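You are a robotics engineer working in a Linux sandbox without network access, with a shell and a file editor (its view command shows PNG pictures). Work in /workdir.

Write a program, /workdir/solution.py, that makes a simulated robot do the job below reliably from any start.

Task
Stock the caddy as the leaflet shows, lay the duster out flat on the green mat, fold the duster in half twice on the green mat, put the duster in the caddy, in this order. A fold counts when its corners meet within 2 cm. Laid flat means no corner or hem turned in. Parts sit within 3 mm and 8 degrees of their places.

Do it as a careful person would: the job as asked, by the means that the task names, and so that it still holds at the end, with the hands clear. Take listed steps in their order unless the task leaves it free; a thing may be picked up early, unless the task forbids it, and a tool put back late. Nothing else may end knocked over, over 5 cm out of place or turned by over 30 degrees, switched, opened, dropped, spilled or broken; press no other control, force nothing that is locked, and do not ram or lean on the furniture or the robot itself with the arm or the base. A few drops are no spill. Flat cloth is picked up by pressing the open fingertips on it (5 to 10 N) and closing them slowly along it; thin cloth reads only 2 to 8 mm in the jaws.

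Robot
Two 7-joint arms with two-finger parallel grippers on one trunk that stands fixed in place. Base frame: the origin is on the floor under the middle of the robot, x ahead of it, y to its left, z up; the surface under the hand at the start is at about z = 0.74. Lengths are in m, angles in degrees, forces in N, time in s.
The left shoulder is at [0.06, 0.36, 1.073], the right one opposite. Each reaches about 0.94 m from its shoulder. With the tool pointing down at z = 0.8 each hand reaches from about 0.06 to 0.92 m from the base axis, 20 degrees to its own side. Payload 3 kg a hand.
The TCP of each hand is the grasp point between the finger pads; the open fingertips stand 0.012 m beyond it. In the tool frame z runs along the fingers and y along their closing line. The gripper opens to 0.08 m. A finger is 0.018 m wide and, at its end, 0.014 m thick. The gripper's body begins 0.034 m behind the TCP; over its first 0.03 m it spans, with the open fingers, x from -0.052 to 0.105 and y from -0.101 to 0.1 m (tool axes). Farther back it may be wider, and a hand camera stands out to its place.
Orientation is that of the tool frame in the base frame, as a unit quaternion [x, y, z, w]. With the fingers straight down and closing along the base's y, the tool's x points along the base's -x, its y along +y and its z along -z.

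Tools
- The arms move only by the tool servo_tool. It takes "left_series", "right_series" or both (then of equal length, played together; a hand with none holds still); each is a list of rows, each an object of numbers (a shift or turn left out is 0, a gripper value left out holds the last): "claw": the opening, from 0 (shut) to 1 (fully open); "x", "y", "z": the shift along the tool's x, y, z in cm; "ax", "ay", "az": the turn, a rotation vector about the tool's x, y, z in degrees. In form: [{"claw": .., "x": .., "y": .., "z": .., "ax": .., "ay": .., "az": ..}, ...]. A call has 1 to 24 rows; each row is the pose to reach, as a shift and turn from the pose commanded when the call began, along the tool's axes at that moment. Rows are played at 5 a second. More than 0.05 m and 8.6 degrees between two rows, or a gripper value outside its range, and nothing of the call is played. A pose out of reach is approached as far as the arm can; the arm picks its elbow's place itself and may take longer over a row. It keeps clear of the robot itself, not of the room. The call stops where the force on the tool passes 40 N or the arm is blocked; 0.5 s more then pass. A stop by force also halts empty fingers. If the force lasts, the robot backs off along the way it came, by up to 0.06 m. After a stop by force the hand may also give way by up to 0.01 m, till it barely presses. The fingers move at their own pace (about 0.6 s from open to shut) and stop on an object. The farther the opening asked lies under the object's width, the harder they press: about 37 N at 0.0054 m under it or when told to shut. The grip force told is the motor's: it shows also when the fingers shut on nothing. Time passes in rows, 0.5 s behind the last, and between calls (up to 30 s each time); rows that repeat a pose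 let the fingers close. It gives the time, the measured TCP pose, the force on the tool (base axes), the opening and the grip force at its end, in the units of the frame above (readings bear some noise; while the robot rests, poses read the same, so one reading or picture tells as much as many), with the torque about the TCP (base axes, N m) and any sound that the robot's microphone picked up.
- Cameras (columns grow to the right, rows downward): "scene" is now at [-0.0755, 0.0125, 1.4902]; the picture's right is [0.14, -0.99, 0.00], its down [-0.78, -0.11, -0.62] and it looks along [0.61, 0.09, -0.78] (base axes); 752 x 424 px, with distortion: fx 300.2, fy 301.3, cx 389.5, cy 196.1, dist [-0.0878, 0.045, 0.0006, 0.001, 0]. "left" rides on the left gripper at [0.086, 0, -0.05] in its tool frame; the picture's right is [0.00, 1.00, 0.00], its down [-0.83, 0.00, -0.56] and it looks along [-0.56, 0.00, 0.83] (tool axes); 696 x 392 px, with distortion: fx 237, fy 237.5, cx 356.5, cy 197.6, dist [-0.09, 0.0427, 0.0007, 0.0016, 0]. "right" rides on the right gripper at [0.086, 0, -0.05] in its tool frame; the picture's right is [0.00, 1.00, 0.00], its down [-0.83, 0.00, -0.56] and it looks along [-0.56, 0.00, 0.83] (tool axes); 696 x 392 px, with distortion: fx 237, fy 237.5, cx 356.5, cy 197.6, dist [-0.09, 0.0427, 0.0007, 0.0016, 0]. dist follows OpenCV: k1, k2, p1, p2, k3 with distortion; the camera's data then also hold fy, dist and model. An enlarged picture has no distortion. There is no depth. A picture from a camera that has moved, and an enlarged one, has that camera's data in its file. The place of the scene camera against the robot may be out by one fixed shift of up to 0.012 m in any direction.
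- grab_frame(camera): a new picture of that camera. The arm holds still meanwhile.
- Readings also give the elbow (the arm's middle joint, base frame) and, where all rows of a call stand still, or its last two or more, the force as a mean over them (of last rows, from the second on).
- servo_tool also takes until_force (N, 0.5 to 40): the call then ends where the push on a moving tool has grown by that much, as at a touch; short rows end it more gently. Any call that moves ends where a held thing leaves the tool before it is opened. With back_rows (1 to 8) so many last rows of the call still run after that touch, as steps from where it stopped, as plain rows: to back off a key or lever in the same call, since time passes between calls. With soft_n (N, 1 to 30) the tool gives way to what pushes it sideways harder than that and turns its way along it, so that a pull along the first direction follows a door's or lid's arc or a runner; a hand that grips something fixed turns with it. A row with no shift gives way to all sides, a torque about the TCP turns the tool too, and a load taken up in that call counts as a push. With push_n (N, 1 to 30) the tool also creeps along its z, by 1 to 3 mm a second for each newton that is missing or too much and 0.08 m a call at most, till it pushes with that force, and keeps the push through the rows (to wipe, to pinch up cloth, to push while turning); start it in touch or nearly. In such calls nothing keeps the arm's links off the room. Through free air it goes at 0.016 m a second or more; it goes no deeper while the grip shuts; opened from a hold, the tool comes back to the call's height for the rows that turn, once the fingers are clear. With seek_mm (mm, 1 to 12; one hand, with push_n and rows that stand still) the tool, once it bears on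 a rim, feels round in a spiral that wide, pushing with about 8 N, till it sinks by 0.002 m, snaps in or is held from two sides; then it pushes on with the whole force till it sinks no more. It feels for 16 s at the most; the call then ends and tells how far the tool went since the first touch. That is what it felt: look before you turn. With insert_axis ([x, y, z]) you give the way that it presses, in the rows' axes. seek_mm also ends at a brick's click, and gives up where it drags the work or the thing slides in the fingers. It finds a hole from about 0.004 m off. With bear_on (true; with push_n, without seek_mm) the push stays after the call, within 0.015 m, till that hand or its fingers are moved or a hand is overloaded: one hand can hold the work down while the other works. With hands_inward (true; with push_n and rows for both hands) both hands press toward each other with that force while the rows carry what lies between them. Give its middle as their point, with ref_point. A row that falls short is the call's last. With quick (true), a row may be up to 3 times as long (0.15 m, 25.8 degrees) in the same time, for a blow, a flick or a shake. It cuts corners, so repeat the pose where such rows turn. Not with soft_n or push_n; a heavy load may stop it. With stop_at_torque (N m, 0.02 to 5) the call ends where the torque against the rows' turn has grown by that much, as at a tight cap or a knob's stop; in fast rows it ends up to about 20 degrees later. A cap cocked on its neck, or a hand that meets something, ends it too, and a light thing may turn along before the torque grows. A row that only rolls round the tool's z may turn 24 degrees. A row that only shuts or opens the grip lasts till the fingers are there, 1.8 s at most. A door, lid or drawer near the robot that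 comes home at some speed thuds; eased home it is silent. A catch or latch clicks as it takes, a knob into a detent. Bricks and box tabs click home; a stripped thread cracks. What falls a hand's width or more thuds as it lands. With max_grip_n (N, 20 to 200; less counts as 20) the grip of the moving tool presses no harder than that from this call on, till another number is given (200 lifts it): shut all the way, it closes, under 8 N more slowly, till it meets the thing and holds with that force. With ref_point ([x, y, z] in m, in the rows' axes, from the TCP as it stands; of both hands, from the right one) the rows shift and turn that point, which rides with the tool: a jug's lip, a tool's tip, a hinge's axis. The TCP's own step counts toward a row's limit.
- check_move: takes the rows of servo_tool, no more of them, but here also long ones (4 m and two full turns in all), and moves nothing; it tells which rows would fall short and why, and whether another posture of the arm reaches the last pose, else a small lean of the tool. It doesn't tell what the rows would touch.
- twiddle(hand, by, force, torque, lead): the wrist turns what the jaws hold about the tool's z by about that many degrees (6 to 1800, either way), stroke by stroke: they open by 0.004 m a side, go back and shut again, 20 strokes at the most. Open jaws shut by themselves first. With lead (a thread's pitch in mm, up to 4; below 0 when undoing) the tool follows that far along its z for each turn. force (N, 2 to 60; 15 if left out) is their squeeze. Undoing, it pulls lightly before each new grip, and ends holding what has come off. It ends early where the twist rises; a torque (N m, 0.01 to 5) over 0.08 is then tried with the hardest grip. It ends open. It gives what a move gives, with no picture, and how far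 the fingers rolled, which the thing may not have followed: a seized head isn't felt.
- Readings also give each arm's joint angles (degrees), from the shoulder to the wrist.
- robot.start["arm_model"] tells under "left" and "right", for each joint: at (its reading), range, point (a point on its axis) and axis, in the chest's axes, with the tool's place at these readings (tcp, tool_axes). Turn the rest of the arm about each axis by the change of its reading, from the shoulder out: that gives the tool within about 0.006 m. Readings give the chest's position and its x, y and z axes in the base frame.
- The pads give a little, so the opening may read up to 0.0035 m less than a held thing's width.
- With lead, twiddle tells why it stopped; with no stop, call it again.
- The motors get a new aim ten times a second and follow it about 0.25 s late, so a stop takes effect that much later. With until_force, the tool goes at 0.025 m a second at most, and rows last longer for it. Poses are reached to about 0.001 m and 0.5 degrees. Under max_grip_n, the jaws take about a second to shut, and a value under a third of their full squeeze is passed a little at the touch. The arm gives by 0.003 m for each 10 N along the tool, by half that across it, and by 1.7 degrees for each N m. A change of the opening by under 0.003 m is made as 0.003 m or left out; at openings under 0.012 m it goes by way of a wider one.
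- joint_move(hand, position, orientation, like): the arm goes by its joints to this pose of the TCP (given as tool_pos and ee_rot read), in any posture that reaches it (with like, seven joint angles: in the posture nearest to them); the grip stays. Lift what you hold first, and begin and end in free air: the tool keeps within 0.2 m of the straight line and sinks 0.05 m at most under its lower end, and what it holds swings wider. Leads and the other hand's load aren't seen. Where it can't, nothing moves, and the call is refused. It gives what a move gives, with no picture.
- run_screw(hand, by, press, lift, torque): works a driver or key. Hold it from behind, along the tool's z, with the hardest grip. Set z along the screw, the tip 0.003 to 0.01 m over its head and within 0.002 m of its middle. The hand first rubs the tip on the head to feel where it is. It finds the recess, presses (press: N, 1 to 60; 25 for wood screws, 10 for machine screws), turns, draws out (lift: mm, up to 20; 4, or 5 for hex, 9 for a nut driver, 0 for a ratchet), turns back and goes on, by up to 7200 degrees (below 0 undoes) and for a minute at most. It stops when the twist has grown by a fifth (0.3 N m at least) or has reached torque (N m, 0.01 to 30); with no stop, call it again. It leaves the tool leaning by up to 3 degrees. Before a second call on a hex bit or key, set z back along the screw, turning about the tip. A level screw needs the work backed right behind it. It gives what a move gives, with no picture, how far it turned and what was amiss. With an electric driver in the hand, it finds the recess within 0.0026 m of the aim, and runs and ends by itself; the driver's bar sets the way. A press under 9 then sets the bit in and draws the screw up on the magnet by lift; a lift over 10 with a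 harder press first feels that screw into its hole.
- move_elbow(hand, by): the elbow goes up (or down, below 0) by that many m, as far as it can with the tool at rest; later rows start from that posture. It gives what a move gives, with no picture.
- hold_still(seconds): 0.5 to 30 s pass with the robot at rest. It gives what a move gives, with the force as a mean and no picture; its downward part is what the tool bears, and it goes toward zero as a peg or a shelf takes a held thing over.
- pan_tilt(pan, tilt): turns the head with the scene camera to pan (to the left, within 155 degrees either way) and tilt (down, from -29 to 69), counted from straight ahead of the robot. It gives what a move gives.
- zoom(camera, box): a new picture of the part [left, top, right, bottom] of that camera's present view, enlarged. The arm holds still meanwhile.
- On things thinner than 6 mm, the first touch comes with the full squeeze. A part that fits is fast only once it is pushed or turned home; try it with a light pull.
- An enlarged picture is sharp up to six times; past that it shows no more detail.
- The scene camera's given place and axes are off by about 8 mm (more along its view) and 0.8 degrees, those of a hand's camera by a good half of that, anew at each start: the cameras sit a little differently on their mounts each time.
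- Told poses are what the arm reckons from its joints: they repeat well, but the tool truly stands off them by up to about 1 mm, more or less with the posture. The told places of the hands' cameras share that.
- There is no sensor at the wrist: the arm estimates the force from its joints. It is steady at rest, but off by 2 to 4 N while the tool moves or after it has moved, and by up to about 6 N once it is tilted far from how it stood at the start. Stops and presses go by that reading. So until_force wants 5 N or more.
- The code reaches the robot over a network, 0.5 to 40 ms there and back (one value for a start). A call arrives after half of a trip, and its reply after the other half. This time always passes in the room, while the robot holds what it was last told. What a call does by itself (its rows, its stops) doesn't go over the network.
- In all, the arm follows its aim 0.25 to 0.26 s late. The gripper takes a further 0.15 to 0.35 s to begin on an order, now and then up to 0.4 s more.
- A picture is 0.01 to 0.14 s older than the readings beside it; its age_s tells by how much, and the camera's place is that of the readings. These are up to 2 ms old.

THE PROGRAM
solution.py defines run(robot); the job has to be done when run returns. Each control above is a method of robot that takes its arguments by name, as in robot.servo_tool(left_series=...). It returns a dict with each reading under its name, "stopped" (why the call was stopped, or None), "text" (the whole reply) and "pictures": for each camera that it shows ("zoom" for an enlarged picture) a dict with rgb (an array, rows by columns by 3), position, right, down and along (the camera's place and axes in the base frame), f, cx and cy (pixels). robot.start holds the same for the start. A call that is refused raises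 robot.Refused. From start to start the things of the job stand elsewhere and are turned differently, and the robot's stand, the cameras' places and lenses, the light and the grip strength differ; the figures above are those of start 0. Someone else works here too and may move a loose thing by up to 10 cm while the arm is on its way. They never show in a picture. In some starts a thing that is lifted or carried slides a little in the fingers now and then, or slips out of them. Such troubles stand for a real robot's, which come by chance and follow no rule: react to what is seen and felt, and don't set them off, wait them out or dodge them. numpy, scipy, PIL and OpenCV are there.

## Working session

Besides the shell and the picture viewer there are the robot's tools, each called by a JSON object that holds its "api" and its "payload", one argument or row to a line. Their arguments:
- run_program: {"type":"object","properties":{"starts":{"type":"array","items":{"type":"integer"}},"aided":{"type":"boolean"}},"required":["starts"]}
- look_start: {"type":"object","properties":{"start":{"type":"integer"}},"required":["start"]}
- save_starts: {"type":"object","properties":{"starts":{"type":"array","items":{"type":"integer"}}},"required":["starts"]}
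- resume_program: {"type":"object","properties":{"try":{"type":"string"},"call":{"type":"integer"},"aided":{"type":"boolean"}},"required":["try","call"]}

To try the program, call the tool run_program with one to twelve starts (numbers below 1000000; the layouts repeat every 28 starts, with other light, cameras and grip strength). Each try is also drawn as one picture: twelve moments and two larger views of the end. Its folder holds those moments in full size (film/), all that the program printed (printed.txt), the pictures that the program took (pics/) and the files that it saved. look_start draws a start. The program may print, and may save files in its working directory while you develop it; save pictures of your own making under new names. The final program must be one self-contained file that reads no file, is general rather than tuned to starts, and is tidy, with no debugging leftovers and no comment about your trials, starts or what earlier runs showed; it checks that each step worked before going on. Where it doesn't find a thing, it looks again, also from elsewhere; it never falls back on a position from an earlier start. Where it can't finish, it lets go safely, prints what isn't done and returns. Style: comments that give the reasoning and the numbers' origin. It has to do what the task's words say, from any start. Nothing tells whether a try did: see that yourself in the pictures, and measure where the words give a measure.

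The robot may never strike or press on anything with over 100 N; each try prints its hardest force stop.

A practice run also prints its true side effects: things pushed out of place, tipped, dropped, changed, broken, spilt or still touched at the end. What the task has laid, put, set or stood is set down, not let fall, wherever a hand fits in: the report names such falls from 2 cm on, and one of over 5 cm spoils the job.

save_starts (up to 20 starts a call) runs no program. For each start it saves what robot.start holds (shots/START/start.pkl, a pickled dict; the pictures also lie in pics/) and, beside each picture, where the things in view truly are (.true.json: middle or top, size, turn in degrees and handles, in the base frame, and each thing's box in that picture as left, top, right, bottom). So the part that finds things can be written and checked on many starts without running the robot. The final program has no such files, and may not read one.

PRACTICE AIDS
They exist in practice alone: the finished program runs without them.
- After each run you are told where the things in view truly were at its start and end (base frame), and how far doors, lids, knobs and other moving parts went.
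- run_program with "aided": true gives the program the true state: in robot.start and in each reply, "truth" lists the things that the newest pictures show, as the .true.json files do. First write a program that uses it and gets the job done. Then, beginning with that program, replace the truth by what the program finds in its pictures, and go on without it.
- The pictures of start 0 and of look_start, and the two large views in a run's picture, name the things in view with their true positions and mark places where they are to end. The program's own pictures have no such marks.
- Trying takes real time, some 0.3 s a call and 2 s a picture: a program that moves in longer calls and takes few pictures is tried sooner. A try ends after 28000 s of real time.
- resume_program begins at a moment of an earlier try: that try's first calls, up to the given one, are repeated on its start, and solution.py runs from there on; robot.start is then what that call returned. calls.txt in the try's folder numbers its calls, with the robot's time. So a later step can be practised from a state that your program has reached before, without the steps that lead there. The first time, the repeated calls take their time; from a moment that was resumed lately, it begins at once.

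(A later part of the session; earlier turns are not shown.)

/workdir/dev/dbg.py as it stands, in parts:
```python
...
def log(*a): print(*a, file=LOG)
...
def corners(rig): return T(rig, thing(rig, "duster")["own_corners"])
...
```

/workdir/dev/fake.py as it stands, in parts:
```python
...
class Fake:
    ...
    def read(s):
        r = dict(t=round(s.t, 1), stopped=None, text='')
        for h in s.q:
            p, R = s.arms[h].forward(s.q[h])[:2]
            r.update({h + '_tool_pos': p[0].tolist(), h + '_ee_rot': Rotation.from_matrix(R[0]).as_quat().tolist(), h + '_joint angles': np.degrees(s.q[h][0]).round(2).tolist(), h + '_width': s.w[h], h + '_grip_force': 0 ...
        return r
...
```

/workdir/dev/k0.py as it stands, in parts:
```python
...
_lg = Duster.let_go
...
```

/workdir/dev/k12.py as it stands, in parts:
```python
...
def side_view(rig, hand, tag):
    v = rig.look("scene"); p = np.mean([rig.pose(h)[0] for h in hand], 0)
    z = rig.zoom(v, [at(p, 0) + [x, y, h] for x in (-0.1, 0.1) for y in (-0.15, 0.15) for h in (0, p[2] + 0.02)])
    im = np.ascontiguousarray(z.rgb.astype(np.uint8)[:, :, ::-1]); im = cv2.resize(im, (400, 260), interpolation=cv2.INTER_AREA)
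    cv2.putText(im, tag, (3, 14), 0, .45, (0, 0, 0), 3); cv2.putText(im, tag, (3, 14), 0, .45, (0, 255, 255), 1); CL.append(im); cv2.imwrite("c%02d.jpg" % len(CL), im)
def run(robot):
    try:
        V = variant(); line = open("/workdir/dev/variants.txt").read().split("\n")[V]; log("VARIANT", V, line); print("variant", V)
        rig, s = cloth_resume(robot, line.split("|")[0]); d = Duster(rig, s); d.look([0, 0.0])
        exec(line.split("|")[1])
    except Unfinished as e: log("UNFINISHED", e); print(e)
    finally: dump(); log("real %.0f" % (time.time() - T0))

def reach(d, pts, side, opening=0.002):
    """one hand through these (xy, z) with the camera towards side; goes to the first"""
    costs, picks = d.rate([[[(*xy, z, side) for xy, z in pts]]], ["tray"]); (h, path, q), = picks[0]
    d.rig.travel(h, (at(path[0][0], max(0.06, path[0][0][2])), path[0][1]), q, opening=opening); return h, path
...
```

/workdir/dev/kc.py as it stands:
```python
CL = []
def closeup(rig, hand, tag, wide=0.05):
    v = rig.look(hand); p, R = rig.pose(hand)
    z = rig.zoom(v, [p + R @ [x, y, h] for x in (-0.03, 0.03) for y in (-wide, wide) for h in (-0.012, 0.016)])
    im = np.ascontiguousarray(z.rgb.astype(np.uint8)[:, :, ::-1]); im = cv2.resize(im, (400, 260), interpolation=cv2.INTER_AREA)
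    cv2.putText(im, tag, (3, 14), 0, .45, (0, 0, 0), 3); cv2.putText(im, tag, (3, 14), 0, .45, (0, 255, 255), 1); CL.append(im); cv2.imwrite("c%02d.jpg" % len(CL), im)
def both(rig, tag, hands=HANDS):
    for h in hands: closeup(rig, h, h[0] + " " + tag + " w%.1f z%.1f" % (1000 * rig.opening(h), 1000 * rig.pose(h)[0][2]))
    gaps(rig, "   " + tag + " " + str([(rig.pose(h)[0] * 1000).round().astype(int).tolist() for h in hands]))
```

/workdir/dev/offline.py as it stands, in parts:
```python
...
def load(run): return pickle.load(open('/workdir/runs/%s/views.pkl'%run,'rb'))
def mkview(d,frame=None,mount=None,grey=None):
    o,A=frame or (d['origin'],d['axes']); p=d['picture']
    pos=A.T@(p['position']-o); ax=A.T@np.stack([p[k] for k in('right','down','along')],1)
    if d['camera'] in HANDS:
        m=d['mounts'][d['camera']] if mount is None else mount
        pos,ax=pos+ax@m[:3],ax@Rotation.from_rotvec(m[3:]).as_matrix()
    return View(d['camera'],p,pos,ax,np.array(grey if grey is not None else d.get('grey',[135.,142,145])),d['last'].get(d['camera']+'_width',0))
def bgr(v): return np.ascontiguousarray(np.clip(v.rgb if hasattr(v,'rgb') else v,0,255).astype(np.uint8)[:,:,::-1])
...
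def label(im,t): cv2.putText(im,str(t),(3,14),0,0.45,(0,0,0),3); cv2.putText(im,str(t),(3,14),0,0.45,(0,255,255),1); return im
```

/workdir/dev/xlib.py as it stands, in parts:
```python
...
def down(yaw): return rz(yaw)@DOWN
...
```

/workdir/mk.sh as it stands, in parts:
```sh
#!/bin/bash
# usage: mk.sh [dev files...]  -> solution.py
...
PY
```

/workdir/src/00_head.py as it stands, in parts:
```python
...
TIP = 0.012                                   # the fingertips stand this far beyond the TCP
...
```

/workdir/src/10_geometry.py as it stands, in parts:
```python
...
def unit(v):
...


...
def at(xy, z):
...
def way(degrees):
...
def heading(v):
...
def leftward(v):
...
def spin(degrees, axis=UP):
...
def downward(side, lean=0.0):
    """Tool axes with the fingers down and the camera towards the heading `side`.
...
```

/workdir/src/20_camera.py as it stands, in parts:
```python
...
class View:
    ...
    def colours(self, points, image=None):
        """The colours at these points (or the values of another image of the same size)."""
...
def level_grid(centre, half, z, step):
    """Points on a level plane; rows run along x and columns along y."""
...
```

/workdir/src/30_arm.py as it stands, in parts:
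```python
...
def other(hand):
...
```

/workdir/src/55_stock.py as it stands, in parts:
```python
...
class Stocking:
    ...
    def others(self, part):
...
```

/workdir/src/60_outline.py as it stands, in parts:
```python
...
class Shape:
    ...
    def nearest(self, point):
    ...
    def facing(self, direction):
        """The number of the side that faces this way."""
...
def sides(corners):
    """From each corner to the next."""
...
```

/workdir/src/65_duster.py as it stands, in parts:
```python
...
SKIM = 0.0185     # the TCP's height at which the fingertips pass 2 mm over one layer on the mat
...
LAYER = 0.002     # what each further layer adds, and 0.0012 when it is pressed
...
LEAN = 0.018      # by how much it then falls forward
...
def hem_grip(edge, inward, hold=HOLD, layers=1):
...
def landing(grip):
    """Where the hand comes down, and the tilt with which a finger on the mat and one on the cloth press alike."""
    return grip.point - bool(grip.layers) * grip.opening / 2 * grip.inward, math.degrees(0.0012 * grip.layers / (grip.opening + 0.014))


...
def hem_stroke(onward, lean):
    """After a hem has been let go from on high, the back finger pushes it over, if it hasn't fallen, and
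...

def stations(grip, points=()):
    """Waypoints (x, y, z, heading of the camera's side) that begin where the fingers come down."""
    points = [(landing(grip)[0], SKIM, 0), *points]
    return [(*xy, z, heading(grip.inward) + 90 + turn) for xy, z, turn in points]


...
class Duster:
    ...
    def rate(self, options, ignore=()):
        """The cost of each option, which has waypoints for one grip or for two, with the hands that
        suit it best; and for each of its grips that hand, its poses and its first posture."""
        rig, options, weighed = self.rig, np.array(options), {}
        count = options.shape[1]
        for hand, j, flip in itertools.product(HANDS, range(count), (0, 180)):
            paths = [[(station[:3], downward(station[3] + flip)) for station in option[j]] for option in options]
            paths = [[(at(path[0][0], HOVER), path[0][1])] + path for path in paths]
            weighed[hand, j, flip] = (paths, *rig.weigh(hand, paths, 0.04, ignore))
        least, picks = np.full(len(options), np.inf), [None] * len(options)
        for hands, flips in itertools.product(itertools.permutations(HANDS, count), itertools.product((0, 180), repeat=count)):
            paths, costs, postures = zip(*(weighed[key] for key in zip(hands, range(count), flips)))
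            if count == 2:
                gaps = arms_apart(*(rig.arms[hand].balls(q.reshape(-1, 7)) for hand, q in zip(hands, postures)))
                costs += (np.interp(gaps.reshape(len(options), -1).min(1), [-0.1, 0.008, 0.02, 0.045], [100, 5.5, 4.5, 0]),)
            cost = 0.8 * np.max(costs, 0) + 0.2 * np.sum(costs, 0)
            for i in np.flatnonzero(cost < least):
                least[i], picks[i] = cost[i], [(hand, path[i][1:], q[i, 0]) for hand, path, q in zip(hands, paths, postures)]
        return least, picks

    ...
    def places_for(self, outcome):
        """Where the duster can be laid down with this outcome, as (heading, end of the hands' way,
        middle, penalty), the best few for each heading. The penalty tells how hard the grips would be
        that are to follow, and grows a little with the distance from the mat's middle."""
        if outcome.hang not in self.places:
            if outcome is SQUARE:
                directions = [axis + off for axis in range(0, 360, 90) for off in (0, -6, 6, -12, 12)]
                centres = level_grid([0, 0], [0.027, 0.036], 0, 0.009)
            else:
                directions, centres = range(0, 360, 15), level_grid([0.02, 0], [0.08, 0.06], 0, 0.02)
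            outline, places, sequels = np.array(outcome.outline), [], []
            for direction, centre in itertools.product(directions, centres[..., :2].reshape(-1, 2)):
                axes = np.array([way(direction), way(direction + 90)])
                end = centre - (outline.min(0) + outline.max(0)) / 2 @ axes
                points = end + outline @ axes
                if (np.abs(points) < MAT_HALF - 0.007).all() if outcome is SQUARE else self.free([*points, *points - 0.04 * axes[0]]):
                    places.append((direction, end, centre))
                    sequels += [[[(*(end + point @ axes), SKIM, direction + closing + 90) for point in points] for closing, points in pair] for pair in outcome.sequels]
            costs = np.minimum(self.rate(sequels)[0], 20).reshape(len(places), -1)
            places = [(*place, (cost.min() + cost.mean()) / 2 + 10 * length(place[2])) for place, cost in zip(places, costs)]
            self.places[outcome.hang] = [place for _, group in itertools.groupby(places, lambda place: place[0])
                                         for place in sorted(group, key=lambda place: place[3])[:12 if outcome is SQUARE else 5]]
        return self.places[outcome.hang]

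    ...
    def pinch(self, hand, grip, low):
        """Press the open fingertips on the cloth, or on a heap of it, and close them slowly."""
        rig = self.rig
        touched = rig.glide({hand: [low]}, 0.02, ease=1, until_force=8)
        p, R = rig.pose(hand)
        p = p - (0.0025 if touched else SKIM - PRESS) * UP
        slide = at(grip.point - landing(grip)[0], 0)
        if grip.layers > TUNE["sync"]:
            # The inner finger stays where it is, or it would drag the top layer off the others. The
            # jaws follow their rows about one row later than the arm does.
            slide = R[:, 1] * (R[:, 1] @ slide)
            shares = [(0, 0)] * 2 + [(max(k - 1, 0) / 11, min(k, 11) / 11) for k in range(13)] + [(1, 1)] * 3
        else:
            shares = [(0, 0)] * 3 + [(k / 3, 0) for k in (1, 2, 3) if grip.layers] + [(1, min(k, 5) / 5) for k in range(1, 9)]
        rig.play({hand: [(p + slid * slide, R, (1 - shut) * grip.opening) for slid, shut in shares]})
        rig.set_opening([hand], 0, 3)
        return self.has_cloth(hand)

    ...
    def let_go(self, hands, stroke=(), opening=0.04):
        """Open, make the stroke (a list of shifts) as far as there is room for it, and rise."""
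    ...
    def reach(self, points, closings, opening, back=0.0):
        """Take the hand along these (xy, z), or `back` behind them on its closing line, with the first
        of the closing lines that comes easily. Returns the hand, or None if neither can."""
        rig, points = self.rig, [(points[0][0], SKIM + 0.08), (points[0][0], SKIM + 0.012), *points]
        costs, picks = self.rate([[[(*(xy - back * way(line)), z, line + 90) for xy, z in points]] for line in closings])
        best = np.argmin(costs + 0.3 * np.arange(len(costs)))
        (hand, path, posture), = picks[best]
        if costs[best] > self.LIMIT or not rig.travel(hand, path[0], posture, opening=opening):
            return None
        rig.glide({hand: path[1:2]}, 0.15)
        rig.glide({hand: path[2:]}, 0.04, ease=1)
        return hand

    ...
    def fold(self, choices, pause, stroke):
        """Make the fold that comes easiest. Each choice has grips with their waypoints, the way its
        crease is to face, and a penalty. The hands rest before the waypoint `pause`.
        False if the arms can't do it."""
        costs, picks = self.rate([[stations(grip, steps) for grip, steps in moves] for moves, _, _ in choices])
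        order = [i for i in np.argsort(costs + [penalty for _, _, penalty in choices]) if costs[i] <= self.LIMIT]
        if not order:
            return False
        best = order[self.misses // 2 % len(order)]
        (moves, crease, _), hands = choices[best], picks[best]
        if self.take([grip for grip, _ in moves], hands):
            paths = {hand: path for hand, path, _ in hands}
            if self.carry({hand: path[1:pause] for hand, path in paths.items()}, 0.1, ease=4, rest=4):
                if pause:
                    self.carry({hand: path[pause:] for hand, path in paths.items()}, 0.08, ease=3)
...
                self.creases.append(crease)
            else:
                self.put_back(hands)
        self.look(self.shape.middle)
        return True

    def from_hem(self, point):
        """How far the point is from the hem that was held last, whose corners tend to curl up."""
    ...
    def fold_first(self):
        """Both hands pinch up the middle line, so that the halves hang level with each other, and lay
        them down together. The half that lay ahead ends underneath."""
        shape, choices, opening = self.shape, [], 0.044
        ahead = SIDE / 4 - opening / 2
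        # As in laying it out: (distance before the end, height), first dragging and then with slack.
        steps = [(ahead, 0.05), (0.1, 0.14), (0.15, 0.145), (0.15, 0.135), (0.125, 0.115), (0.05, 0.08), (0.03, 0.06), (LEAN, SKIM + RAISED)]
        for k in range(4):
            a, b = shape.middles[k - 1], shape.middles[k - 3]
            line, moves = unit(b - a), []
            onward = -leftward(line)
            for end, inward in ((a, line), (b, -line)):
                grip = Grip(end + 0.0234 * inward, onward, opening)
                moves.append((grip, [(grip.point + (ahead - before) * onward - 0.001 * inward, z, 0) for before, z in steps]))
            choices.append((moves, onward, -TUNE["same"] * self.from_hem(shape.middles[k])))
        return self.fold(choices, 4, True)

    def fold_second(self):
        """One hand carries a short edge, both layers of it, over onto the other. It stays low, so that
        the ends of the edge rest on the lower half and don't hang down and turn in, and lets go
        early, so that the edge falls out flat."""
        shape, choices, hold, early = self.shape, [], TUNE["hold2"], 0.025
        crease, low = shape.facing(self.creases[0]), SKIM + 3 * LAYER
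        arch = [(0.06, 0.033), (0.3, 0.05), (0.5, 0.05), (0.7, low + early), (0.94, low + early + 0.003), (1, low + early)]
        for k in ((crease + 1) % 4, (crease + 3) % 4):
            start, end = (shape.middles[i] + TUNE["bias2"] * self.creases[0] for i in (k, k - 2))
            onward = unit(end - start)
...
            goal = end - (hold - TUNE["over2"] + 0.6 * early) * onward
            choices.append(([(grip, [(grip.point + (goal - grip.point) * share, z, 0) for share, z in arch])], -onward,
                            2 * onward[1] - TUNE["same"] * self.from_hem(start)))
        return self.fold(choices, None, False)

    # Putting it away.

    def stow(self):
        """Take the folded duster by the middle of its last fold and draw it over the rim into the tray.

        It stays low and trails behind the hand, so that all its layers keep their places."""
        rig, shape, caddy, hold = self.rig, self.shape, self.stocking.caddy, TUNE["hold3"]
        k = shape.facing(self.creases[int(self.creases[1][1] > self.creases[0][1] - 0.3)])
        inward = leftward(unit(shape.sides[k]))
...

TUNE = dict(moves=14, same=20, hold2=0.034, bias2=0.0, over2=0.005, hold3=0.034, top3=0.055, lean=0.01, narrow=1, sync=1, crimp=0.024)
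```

View /workdir/view/m.png

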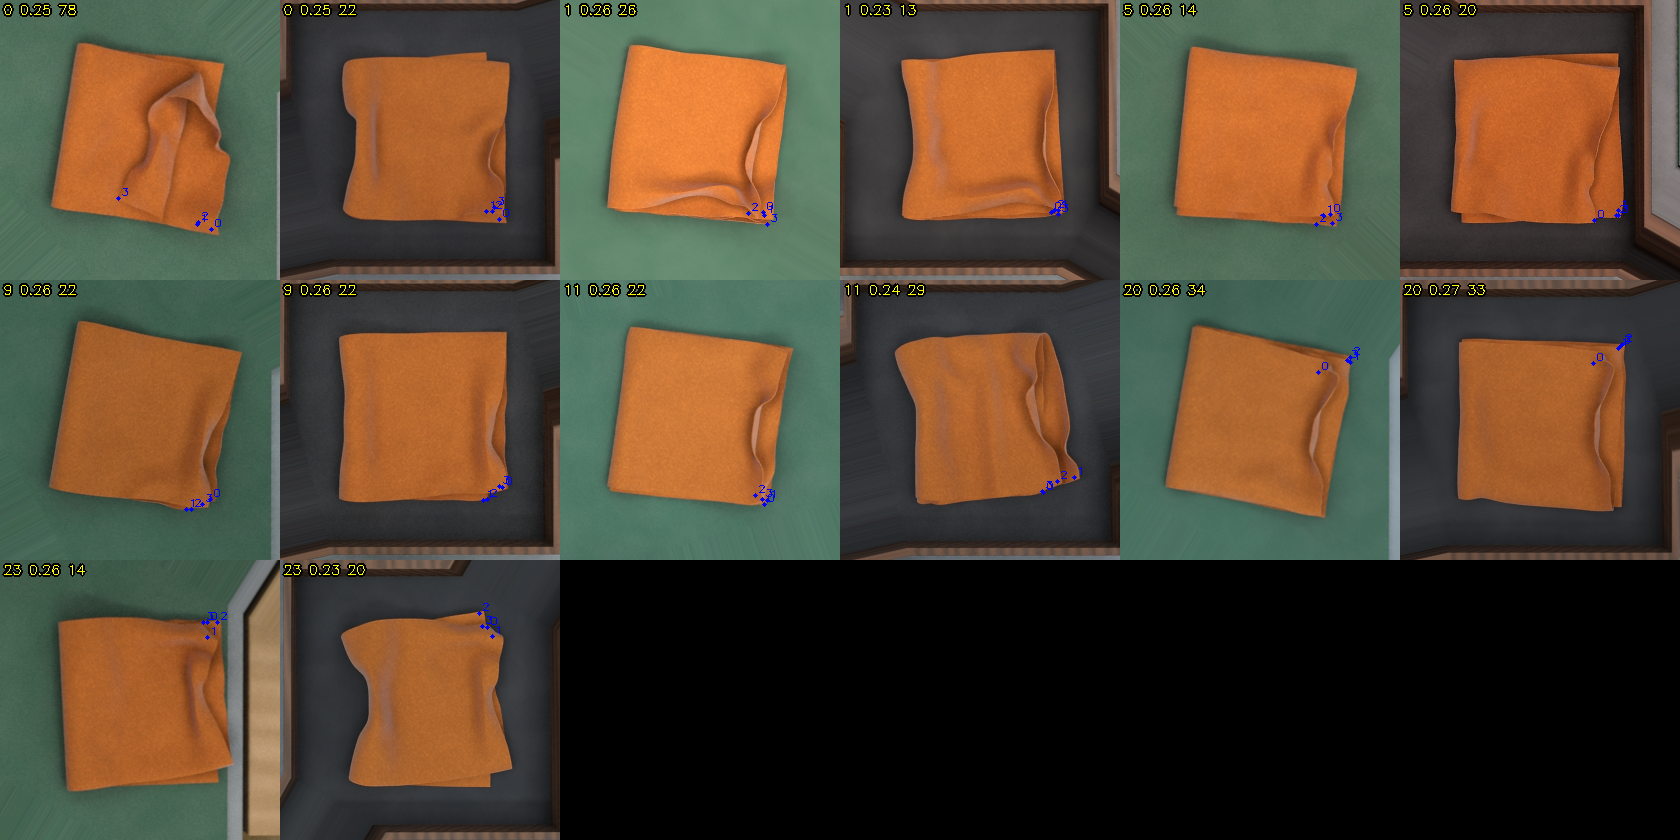

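```bash
cd /workdir; python3 - <<'E'
p='src/65_duster.py'; s=open(p).read()
def rep(a,b,n=1):
    global s
    assert s.count(a)>=1,a
    s=s.replace(a,b,n)
rep('''        if grip.layers > TUNE["sync"]:
            # The inner finger stays where it is, or it would drag the top layer off the others. The
            # jaws follow their rows about one row later than the arm does.
            slide = R[:, 1] * (R[:, 1] @ slide)
            shares = [(0, 0)] * 2 + [(max(k - 1, 0) / 11, min(k, 11) / 11) for k in range(13)] + [(1, 1)] * 3
        else:
            shares = [(0, 0)] * 3 + [(k / 3, 0) for k in (1, 2, 3) if grip.layers] + [(1, min(k, 5) / 5) for k in range(1, 9)]
''','''        shares = [(0, 0)] * 3 + [(k / 3, 0) for k in (1, 2, 3) if grip.layers] + [(1, min(k, 5) / 5) for k in range(1, 9)]
''')
rep("math.degrees(0.0012 * grip.layers / (grip.opening + 0.014))","TUNE['tilts'][grip.layers]")
rep('''    """Waypoints (x, y, z, heading of the camera's side) that begin where the fingers come down."""
    points = [(landing(grip)[0], SKIM, 0), *points]
    return [(*xy, z, heading(grip.inward) + 90 + turn) for xy, z, turn in points]
''','''    """Waypoints that begin where the fingers come down, and go on by these (xy, z, turn, tilt)."""
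    return [station(xy, z, heading(grip.inward) + turn, *tilt) for xy, z, turn, *tilt in [(landing(grip)[0], SKIM, 0), *points]]
''')
rep('''def stations(grip''','''def station(xy, z, closing, tilt=0.0):
    """The tool's pose with this heading of its closing line, and its top tilted that way."""
    return at(xy, z), spin(tilt, at(way(closing + 90), 0)) @ downward(closing + 90)


def stations(grip''')
rep('''        rig, options, weighed = self.rig, np.array(options), {}
        count = options.shape[1]
''','''        rig, count, weighed = self.rig, len(options[0]), {}
''')
rep('''            paths = [[(station[:3], downward(station[3] + flip)) for station in option[j]] for option in options]
''','''            roll = spin(flip)
            paths = [[(p, R @ roll) for p, R in option[j]] for option in options]
''')
rep("[[[(*(end + point @ axes), SKIM, direction + closing + 90) for point","[[[station(end + point @ axes, SKIM, direction + closing) for point")
rep("[[[(*(xy - back * way(line)), z, line + 90) for xy, z in points]]","[[[station(xy - back * way(line), z, line) for xy, z in points]]")
a=s.index("    def fold_second"); b=s.index("    # Putting it away.")
s=s[:a]+'''    def fold_second(self):
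        """One hand carries a short edge, both layers of it, over onto the other. It stays low, so that
        the ends of the edge rest on the lower half and don't hang down and turn in, and lets go
        early, so that the edge falls out flat."""
        shape, choices, hold, early, tilt = self.shape, [], TUNE["hold2"], TUNE["early2"], TUNE["tilt2"]
        crease, low = shape.facing(self.creases[0]), SKIM + 3 * LAYER
        arch = TUNE["arch"] or [(0.06, 0.033, 0), (0.3, 0.05, 0.3), (0.5, 0.05, 0.7), (0.7, low + early, 1), (0.94, low + early + 0.003, 1), (1, low + early, 1)]
        for k in ((crease + 1) % 4, (crease + 3) % 4):
            start, end = (shape.middles[i] + TUNE["bias2"] * self.creases[0] for i in (k, k - 2))
            onward = unit(end - start)
            grip = hem_grip(shape.nearest(start), leftward(unit(shape.sides[k])), hold, 2)
            goal = end - (hold - TUNE["over2"] + 0.6 * early - TIP * math.sin(math.radians(tilt))) * onward + TUNE["side2"] * self.creases[0]
            choices.append(([(grip, [(grip.point + (goal - grip.point) * share, z, 0, part * tilt) for share, z, part in arch])], -onward,
                            2 * onward[1] - TUNE["same"] * self.from_hem(start)))
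        return self.fold(choices, None, [at(-TUNE["off2"] * k / 2 * crease, 0) for k in (1, 2)] if False else 2)

'''+s[b:]
rep('''        return self.fold(choices, None, [at(-TUNE["off2"] * k / 2 * crease, 0) for k in (1, 2)] if False else 2)''','''        return self.fold(choices, None, lambda crease: ([at(-TUNE["off2"] * crease, 0.005)], TUNE["open2"]))''')
rep("return self.fold(choices, 4, True)","return self.fold(choices, 4, lambda crease: (hem_stroke(crease, LEAN),))")
rep("self.let_go(paths, hem_stroke(crease, LEAN) if stroke else [])","self.let_go(paths, *stroke(crease))")
s=s[:s.index("TUNE = dict(")]+'''TUNE = dict(moves=14, same=20, hold2=0.034, bias2=0.0, over2=0.005, hold3=0.034, top3=0.075, lean=0.01, narrow=1, crimp=0,
            tilts=(0, 1.5, 1.5, 0, 1.5), early2=0.025, tilt2=35, off2=0.02, open2=0.025, side2=0.0, arch=None)
'''
open(p,'w').write(s)
p='dev/k12.py'; s=open(p).read()
rep('''        exec(line.split("|")[1])''','''        L = open("/workdir/runs/%s/log.txt" % line.split("|")[0]).read(); import re
        CR = [np.array([float(x) for x in m.split()]) for m in re.findall(r"FOLD\\d \\d+ \\[(.*?)\\]", L)]
        exec(line.split("|")[1])''')
rep("d.rate([[[(*xy, z, side) for xy, z in pts]]]","d.rate([[[station(xy, z, side - 90) for xy, z in pts]]]")
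s+='''
def stack(d, tag):
    K = corners(d.rig) * 1000; K = K[np.argsort(K[:, 2])]; D = K[:, None] - K
    msg = "%s gap %d (%d) %s" % (tag, np.linalg.norm(D, axis=2).max(), np.linalg.norm(D[..., :2], axis=2).max(), [(K[i] - at(K[0], 0)).round().astype(int).tolist() for i in range(4)]); log("RESULT", msg); print(msg)
def two(d, CR, stow=True, **k):
    TUNE.update(k); d.creases = CR[:1]; _lg = d.let_go
    def lg(hands, *a):
        h = list(hands)[0]; closeup(d.rig, h, "held", 0.06); side_view(d.rig, [h], "held"); _lg(hands, *a)
    d.let_go = lg; d.fold_second(); stack(d, "fold2")
    if stow: d.stow(); stack(d, "stow")
'''
open(p,'w').write(s)
E
grep -h "FOLD1" runs/071_start7/log.txt runs/071_start5/log.txt runs/071_start0/log.txt runs/071_start2/log.txt runs/071_start20/log.txt
cat > dev/variants.txt <<'E'
067_start5|two(d, CR, tilt2=35)
067_start5|two(d, CR, tilt2=20)
067_start5|two(d, CR, tilt2=35, bias2=-0.02)
E
rm -rf ctr/*; ./mk.sh dev/dbg.py dev/k0.py dev/kc.py dev/k12.py; python3 dev/t20.py 0 4 23 14 2>&1 | grep  "fold\|stow\|Error\|Unf" | cut -c1-200; cat src/40_table.py | sed -n 1,111p
```

```text
FOLD1 210 [ 0.9885 -0.1515]
FOLD1 250 [ 0.988  -0.1542]
FOLD1 320 [ 0.9862 -0.1656]
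FOLD1 221 [ 0.9648 -0.2628]
FOLD1 210 [-1.      0.0098]
UNDEFINED top side
UNDEFINED top x
UNDEFINED top y
built 2224 lines; run
   fold [([-0.2, -1.0], 2.4, -3.1), ([1.0, -0.2], 0.1, -4.3), ([0.2, 1.0], 4.9, -3.1), ([-1.0, 0.2], 0.1, -0.7)]
   fold [([0.2, 1.0], 0.1, -5.0), ([-0.2, -1.0], 10.5, -1.1)]
   stow [0.]
   fold [([-0.2, -1.0], 3.3, -0.7), ([1.0, -0.2], 1032.1, -3.1), ([0.2, 1.0], 10.3, -4.3), ([-1.0, 0.2], 362.1, -3.1)]
   fold [([1.0, -0.2], 0.0, -2.7), ([-1.0, 0.2], 0.0, -3.5)]
   stow [0.]
   fold [([-0.0, -1.0], 66.0, -3.1), ([1.0, -0.0], 4.4, -4.3), ([0.0, 1.0], 5.3, -3.1), ([-1.0, 0.0], 0.0, -0.7)]
   fold [([-0.0, -1.0], 0.0, -1.1), ([0.0, 1.0], 0.0, -5.1)]
   stow [0.]
   fold [([-0.0, -1.0], 70.1, -3.1), ([1.0, 0.0], 0.1, -4.3), ([0.0, 1.0], 10.5, -3.1), ([-1.0, -0.0], 0.1, -0.7)]
   fold [([0.0, 1.0], 0.1, -5.1), ([-0.0, -1.0], 8.6, -1.1)]
   stow [0.]

# --------------------------------------------------------------------------------- the table

def mat_in(view):
    """Middle and heading of the mat in a picture of the room, or None."""
    step = 0.004
    grid = level_grid([0.5, 0], [0.55, 0.9], MAT_TOP, step)
    rgb, seen = view.colours(grid)
    green = ndimage.binary_opening(seen & (greenness(rgb) > 0.1 * rgb.sum(-1)), iterations=2)
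    for blob in itertools.islice(blobs(green), 3):
        corners = cv2.boxPoints(cv2.minAreaRect(grid[blob][:, :2].astype(np.float32))).astype(float)
        sides = corners[1] - corners[0], corners[2] - corners[1]
        if all(0.28 < length(side) < 0.38 for side in sides) and blob.sum() * step ** 2 > 0.06:
            # Of the mat's four headings, the table's x is the one that points away from the robot.
            middle = corners.mean(0)
            return middle, heading(middle) + wrap(heading(sides[0]) - heading(middle), 90)
    return None


def find_table(rig):
    """Set the table's frame roughly, from the head's camera."""
    found = mat_in(rig.view("scene", rig.robot.start["pictures"]["scene"]))
    for pan in (0, 30, -30, 60, -60):
        if found:
            break
        for hand in HANDS:
            rig.park(hand)
        rig.call("pan_tilt", pan=pan, tilt=52)
        found = mat_in(rig.look("scene"))
    if not found:
        raise Unfinished("the green mat is nowhere to be seen")
    rig.shift_frame(at(found[0], 0), found[1])
    keep_out(rig)


def keep_out(rig):
    """Behind the table stands the wall, and the benches to either side carry other people's work
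    and leaflets; on the right it is an amplifier, low at its near corner. Until the caddy's half of
    the table has been looked at, it counts as full up to the height of the tallest part."""
    rig.solids.update({"wall": block([0.47, 0.6], [-1.5, 1.5], 1.5),
                       "chassis": block([0.106, 0.47], [-1.5, -0.225], 0.05),
                       "valves": block([0.09, 0.47], [-1.5, -0.29], 0.16),
                       "transformer": block([0.18, 0.47], [-1.5, -0.23], 0.13),
                       "right leaflet": block([0.29, 0.47], [-1.5, -0.2], 0.275),
                       "left bench": block([-0.2, 0.47], [0.56, 1.5], 0.05),
                       "left leaflet": block([0.25, 0.47], [0.56, 1.5], 0.275),
                       "leaflet": block([0.185, 0.47], [0.05, 0.53], 0.275),
                       "unseen": block([-0.2, 0.47], [0.18, 0.56], 0.1)})


def mat_edges(view, reach):
    """Points of the mat's outline that show in the view, each with its side's outward normal."""
    normals = np.repeat([[1.0, 0, 0], [0, 1, 0], [-1, 0, 0], [0, -1, 0]], 20, 0)
    along = np.cross(UP, normals) * np.tile(np.linspace(-0.92, 0.92, 20), 4)[:, None]
    points = (normals + along) * at(MAT_HALF, 0) + MAT_TOP * UP
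    offsets = edge_offsets(view, points, normals, reach, greenness, 20)
    found = np.isfinite(offsets)
    return (points + normals * offsets[:, None])[found], normals[found]


def fit_mount(views, mount, reach, move_mat):
    """The camera's shift and turn, and the mat's, that best line up the mat's edges in all views."""
    sights = []
    for view in views:
        points, normals = mat_edges(view, reach)
        sights.append((view, (points - view.position) @ view.axes, normals))
    # Expected errors: the camera's as told; the mat's as left by the head's camera.
    spread = np.r_[[0.005] * 3, [0.01] * 3, [0.02, 0.02, 2.0] if move_mat else [3e-4, 3e-4, 0.05]]

    def misses(x):
        out = []
        for view, rays, normals in sights:
            origin = view.position + view.axes @ x[:3] - at(x[6:8], 0)
            rays = rays @ (view.axes @ Rotation.from_rotvec(x[3:6]).as_matrix()).T
            points = (origin + rays * ((MAT_TOP - origin[2]) / rays[:, 2:])) @ spin(x[8])
            out.append((points * normals).sum(1) - np.abs(normals[:, :2]) @ MAT_HALF)
        return np.concatenate(out)

    x = least_squares(lambda x: np.r_[soften(misses(x) / (reach / 6)), (x + np.r_[mount, 0, 0, 0]) / spread],
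                      np.zeros(9), x_scale=spread).x
    return x, np.abs(misses(x))


def calibrate(rig, hand, move_mat):
    """Find how a hand's camera really sits, from views of the mat with the wrist rolled widely.

    The told place is out by some 5 mm, which is more than the play of the parts in their holes."""
    for far in (0.36, 0.32, 0.40):
        # Far views tell the camera's turn; near ones, of one corner from both sides, tell its shift.
        tours = [[vantage([0, -0.06, 0], far, side - roll, 0), vantage(corner, 0.18, side - roll, 0), vantage([0, 0, 0], far, side, 15),
                  vantage(corner, 0.18, side + roll, 0), vantage([0, 0.12, 0], far, side + roll, 0)]
                 for side in range(0, 360, 20) for roll in (-75, 75) for corner in ([-0.13, -0.14, 0], [0.13, 0.14, 0], [-0.13, 0.14, 0])]
        cost, q = rig.weigh(hand, tours)
        best = np.argmin(cost + rig.effort(hand, q[:, 0]))
        views = []
        for pose, posture in zip(tours[best], q[best]):
            rig.travel(hand, pose, posture, opening=FULL_OPENING)
            views.append(rig.look(hand))
        for reach in (0.04, 0.015, 0.006, 0.005):
            x, misses = fit_mount(views, rig.mounts[hand], reach, move_mat)
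            rig.mounts[hand] = rig.mounts[hand] + x[:6]
            if move_mat:
                rig.shift_frame(at(x[6:8], 0), x[8])
            views = [rig.view(hand, view.picture) for view in views]
        if len(misses) > 110 and np.median(misses) < 0.001:
            # The table is lighter than the mat by these factors, whatever the camera's colour cast.
            rgb, seen = views[2].colours(level_grid([0, 0], MAT_HALF, MAT_TOP, 0.01))
            rig.greys[hand] = np.median(rgb[seen & (greenness(rgb) > 20)], 0) * [1.75, 1.27, 1.56]
            return [rig.view(hand, view.picture) for view in views]
    raise Unfinished("the %s camera can't be lined up with the mat" % hand)
```

{"api": "resume_program", "payload": {
  "try": "067_start5",
  "call": 137,
  "aided": true
}}

```text
start 5: the program ran to its end; ended at 406 s after 46 calls; force stops 0; side effects: none; picture: runs/072_start5/film.png
truly, at the start (base frame, m): graphite tube middle [0.637, 0.48, 0.767], turned -71.0 degrees; brass slide middle [0.49, 0.474, 0.77], turned -140.0 degrees; fret oil bottle middle [0.626, 0.355, 0.777], turned 111.0 degrees; string wax stick middle [0.275, 0.37, 0.774], turned 50.0 degrees; guitar polish bottle middle [0.411, 0.468, 0.785], turned -171.0 degrees; soundhole humidifier middle [0.637, 0.427, 0.777], turned -179.0 degrees; duster middle [0.684, -0.017, 0.754], its own corners [[0.626, 0.032, 0.741], [0.588, -0.039, 0.751], [0.789, -0.014, 0.741], [0.694, 0.076, 0.743]], 34% lying open; green mat top [0.437, 0.017, 0.742], turned 90.0 degrees; caddy top [0.422, 0.323, 0.746], turned 90.0 degrees; pickup cover middle [0.417, 0.668, 0.751], turned -90.0 degrees; black coil middle [0.389, 0.968, 0.746], turned -90.0 degrees; pole piece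 middle [0.547, 0.743, 0.76], turned -90.0 degrees; pole piece middle [0.547, 0.71, 0.76], turned -90.0 degrees; pole piece middle [0.547, 0.677, 0.76], turned -90.0 degrees; leaflet middle [0.793, 0.302, 0.873], turned -90.0 degrees; pole piece middle [0.547, 0.644, 0.76], turned -90.0 degrees
truly, at the end (base frame, m): graphite tube middle [0.637, 0.48, 0.767], turned -71.0 degrees; brass slide middle [0.49, 0.474, 0.77], turned -140.0 degrees; fret oil bottle middle [0.626, 0.355, 0.777], turned 111.0 degrees; string wax stick middle [0.275, 0.37, 0.774], turned 50.0 degrees; guitar polish bottle middle [0.411, 0.468, 0.785], turned -171.0 degrees; soundhole humidifier middle [0.637, 0.427, 0.777], turned -179.0 degrees; duster middle [0.419, 0.31, 0.75], its own corners [[0.368, 0.247, 0.754], [0.364, 0.252, 0.751], [0.359, 0.256, 0.751], [0.36, 0.25, 0.756]], 25% lying open; green mat top [0.437, 0.017, 0.742], turned 90.0 degrees; caddy top [0.422, 0.323, 0.746], turned 90.0 degrees; small pickup ring middle [0.487, -0.85, 0.757], turned 0.0 degrees; caddy middle [0.447, 0.323, 0.755], turned -90.0 degrees; parts board middle [0.567, -0.85, 0.749], turned -90.0 degrees; pole piece middle [0.547, 0.644, 0.76], turned -90.0 degrees; pickup cover middle [0.417, 0.668, 0.751], turned -90.0 degrees; scrap tray middle [0.487, -0.635, 0.756], turned -90.0 degrees; pole piece middle [0.597, 0.644, 0.76], turned -90.0 degrees
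variant 0
fold2 gap 15 (15) [[0, 0, 10], [-8, 6, 10], [5, -2, 13], [-5, -2, 15]]
stow gap 13 (12) [[0, 0, 11], [-5, 4, 11], [4, -5, 14], [-4, -2, 16]]
```

{"api": "resume_program", "payload": {
  "try": "067_start5",
  "call": 137,
  "aided": true
}}

```text
start 5: the program ran to its end; ended at 400 s after 47 calls; force stops 0; side effects: none; picture: runs/073_start5/film.png
truly, at the start (base frame, m): graphite tube middle [0.637, 0.48, 0.767], turned -71.0 degrees; brass slide middle [0.49, 0.474, 0.77], turned -140.0 degrees; fret oil bottle middle [0.626, 0.355, 0.777], turned 111.0 degrees; string wax stick middle [0.275, 0.37, 0.774], turned 50.0 degrees; guitar polish bottle middle [0.411, 0.468, 0.785], turned -171.0 degrees; soundhole humidifier middle [0.637, 0.427, 0.777], turned -179.0 degrees; duster middle [0.684, -0.017, 0.754], its own corners [[0.626, 0.032, 0.741], [0.588, -0.039, 0.751], [0.789, -0.014, 0.741], [0.694, 0.076, 0.743]], 34% lying open; green mat top [0.437, 0.017, 0.742], turned 90.0 degrees; caddy top [0.422, 0.323, 0.746], turned 90.0 degrees; pickup cover middle [0.417, 0.668, 0.751], turned -90.0 degrees; black coil middle [0.389, 0.968, 0.746], turned -90.0 degrees; pole piece middle [0.547, 0.743, 0.76], turned -90.0 degrees; pole piece middle [0.547, 0.71, 0.76], turned -90.0 degrees; pole piece middle [0.547, 0.677, 0.76], turned -90.0 degrees; leaflet middle [0.793, 0.302, 0.873], turned -90.0 degrees; pole piece middle [0.547, 0.644, 0.76], turned -90.0 degrees
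truly, at the end (base frame, m): graphite tube middle [0.637, 0.48, 0.767], turned -71.0 degrees; brass slide middle [0.49, 0.474, 0.77], turned -140.0 degrees; fret oil bottle middle [0.626, 0.355, 0.777], turned 111.0 degrees; string wax stick middle [0.275, 0.37, 0.774], turned 50.0 degrees; guitar polish bottle middle [0.411, 0.468, 0.785], turned -171.0 degrees; soundhole humidifier middle [0.637, 0.427, 0.777], turned -179.0 degrees; duster middle [0.419, 0.298, 0.75], its own corners [[0.366, 0.244, 0.754], [0.365, 0.235, 0.752], [0.362, 0.237, 0.752], [0.364, 0.234, 0.755]], 25% lying open; green mat top [0.437, 0.017, 0.742], turned 90.0 degrees; caddy top [0.422, 0.323, 0.746], turned 90.0 degrees; small pickup ring middle [0.487, -0.85, 0.757], turned 0.0 degrees; caddy middle [0.447, 0.323, 0.755], turned -90.0 degrees; parts board middle [0.567, -0.85, 0.749], turned -90.0 degrees; scrap tray middle [0.487, -0.635, 0.756], turned -90.0 degrees; leaflet middle [0.793, 0.302, 0.873], turned -90.0 degrees
variant 1
fold2 gap 13 (12) [[0, 0, 10], [7, -5, 11], [2, -5, 16], [11, -5, 17]]
stow gap 10 (10) [[0, 0, 12], [-3, 2, 12], [1, 9, 14], [-1, -1, 15]]
```

{"api": "resume_program", "payload": {
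  "try": "067_start5",
  "call": 137,
  "aided": true
}}

```text
start 5: the program ran to its end; ended at 410 s after 49 calls; force stops 0; side effects: none; picture: runs/074_start5/film.png
truly, at the start (base frame, m): graphite tube middle [0.637, 0.48, 0.767], turned -71.0 degrees; brass slide middle [0.49, 0.474, 0.77], turned -140.0 degrees; fret oil bottle middle [0.626, 0.355, 0.777], turned 111.0 degrees; string wax stick middle [0.275, 0.37, 0.774], turned 50.0 degrees; guitar polish bottle middle [0.411, 0.468, 0.785], turned -171.0 degrees; soundhole humidifier middle [0.637, 0.427, 0.777], turned -179.0 degrees; duster middle [0.684, -0.017, 0.754], its own corners [[0.626, 0.032, 0.741], [0.588, -0.039, 0.751], [0.789, -0.014, 0.741], [0.694, 0.076, 0.743]], 34% lying open; green mat top [0.437, 0.017, 0.742], turned 90.0 degrees; caddy top [0.422, 0.323, 0.746], turned 90.0 degrees; pickup cover middle [0.417, 0.668, 0.751], turned -90.0 degrees; black coil middle [0.389, 0.968, 0.746], turned -90.0 degrees; pole piece middle [0.547, 0.743, 0.76], turned -90.0 degrees; pole piece middle [0.547, 0.71, 0.76], turned -90.0 degrees; pole piece middle [0.547, 0.677, 0.76], turned -90.0 degrees; leaflet middle [0.793, 0.302, 0.873], turned -90.0 degrees; pole piece middle [0.547, 0.644, 0.76], turned -90.0 degrees
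truly, at the end (base frame, m): graphite tube middle [0.637, 0.48, 0.767], turned -71.0 degrees; brass slide middle [0.49, 0.474, 0.77], turned -140.0 degrees; fret oil bottle middle [0.626, 0.355, 0.777], turned 111.0 degrees; string wax stick middle [0.275, 0.37, 0.774], turned 50.0 degrees; guitar polish bottle middle [0.411, 0.468, 0.785], turned -171.0 degrees; soundhole humidifier middle [0.637, 0.427, 0.777], turned -179.0 degrees; duster middle [0.422, 0.323, 0.752], its own corners [[0.37, 0.267, 0.758], [0.371, 0.262, 0.752], [0.359, 0.277, 0.749], [0.357, 0.266, 0.759]], 25% lying open; green mat top [0.437, 0.017, 0.742], turned 90.0 degrees; caddy top [0.422, 0.323, 0.746], turned 90.0 degrees; small pickup ring middle [0.487, -0.85, 0.757], turned 0.0 degrees; caddy middle [0.447, 0.323, 0.755], turned -90.0 degrees; parts board middle [0.567, -0.85, 0.749], turned -90.0 degrees; scrap tray middle [0.487, -0.635, 0.756], turned -90.0 degrees; leaflet middle [0.793, 0.302, 0.873], turned -90.0 degrees
variant 2
fold2 gap 41 (36) [[0, 0, 7], [11, -6, 9], [0, -1, 16], [18, 30, 29]]
stow gap 19 (19) [[0, 0, 9], [12, -15, 12], [11, -10, 18], [-2, -11, 19]]
```

```bash
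cd /workdir; cat > dev/e2.py <<'E'
exec(open('/workdir/dev/offline.py').read())
import glob
# e2.py run...: close-ups and enlarged top views of resumed fold experiments
ims=[]; W=240
for run in sys.argv[1:]:
    run=glob.glob('/workdir/runs/%s_*'%run)[0].split('/')[-1]
    row=[cv2.resize(cv2.imread(f),(360,W)) for f in sorted(glob.glob('/workdir/runs/%s/c*.jpg'%run))[:2]]
    for d in [d for d in load(run) if 'held' in d][1:3]:
        t=[t for t in d['truth'] or [] if t['name']=='duster']; v=mkview(d)
        K=(np.array(t[0]['own_corners'])-d['origin'])@d['axes']; c=(np.array(t[0].get('middle') or t[0].get('center') or t[0].get('centre'))-d['origin'])@d['axes']; h=0.1
        im=bgr(v.colours(level_grid(c[:2],h,0.008,2*h/W))[0][::-1,::-1])[:W,:W].copy()
        for i,k in enumerate(K): cv2.circle(im,(int((h-(k[1]-c[1]))/(2*h)*W),int((h-(k[0]-c[0]))/(2*h)*W)),2,(255,0,0),-1)
        row.append(label(im,run[:3]))
    im=np.hstack(row); ims.append(np.pad(im,((0,0),(0,1200-im.shape[1]),(0,0))))
cv2.imwrite('/workdir/view/m.png',np.vstack(ims))
E
python3 dev/e2.py 072 073 074; grep -h "pinch\|let go" runs/07[234]*/log.txt
```

```text
        pinch right True w 2.8 z 15.9 F [1. 0. 5.] open 42
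        let go  [('right', 2.8, [-14.0, -81.0, 48.0])]
        pinch left True w 8.0 z 16.3 F [1. 3. 6.] open 42
        let go  [('left', 3.2, [-16.0, 331.0, 28.0])]
        pinch right True w 2.8 z 15.7 F [1. 2. 4.] open 42
        let go  [('right', 2.8, [-14.0, -79.0, 48.0])]
        pinch left True w 9.6 z 17.0 F [2. 2. 5.] open 42
        let go  [('left', 9.2, [-16.0, 331.0, 27.0])]
        pinch right True w 2.4 z 16.2 F [-1. -1.  4.] open 42
        let go  [('right', 2.4, [-33.0, -79.0, 48.0])]
        pinch left True w 4.0 z 16.2 F [0. 0. 4.] open 42
        let go  [('left', 4.0, [-15.0, 332.0, 29.0])]
```

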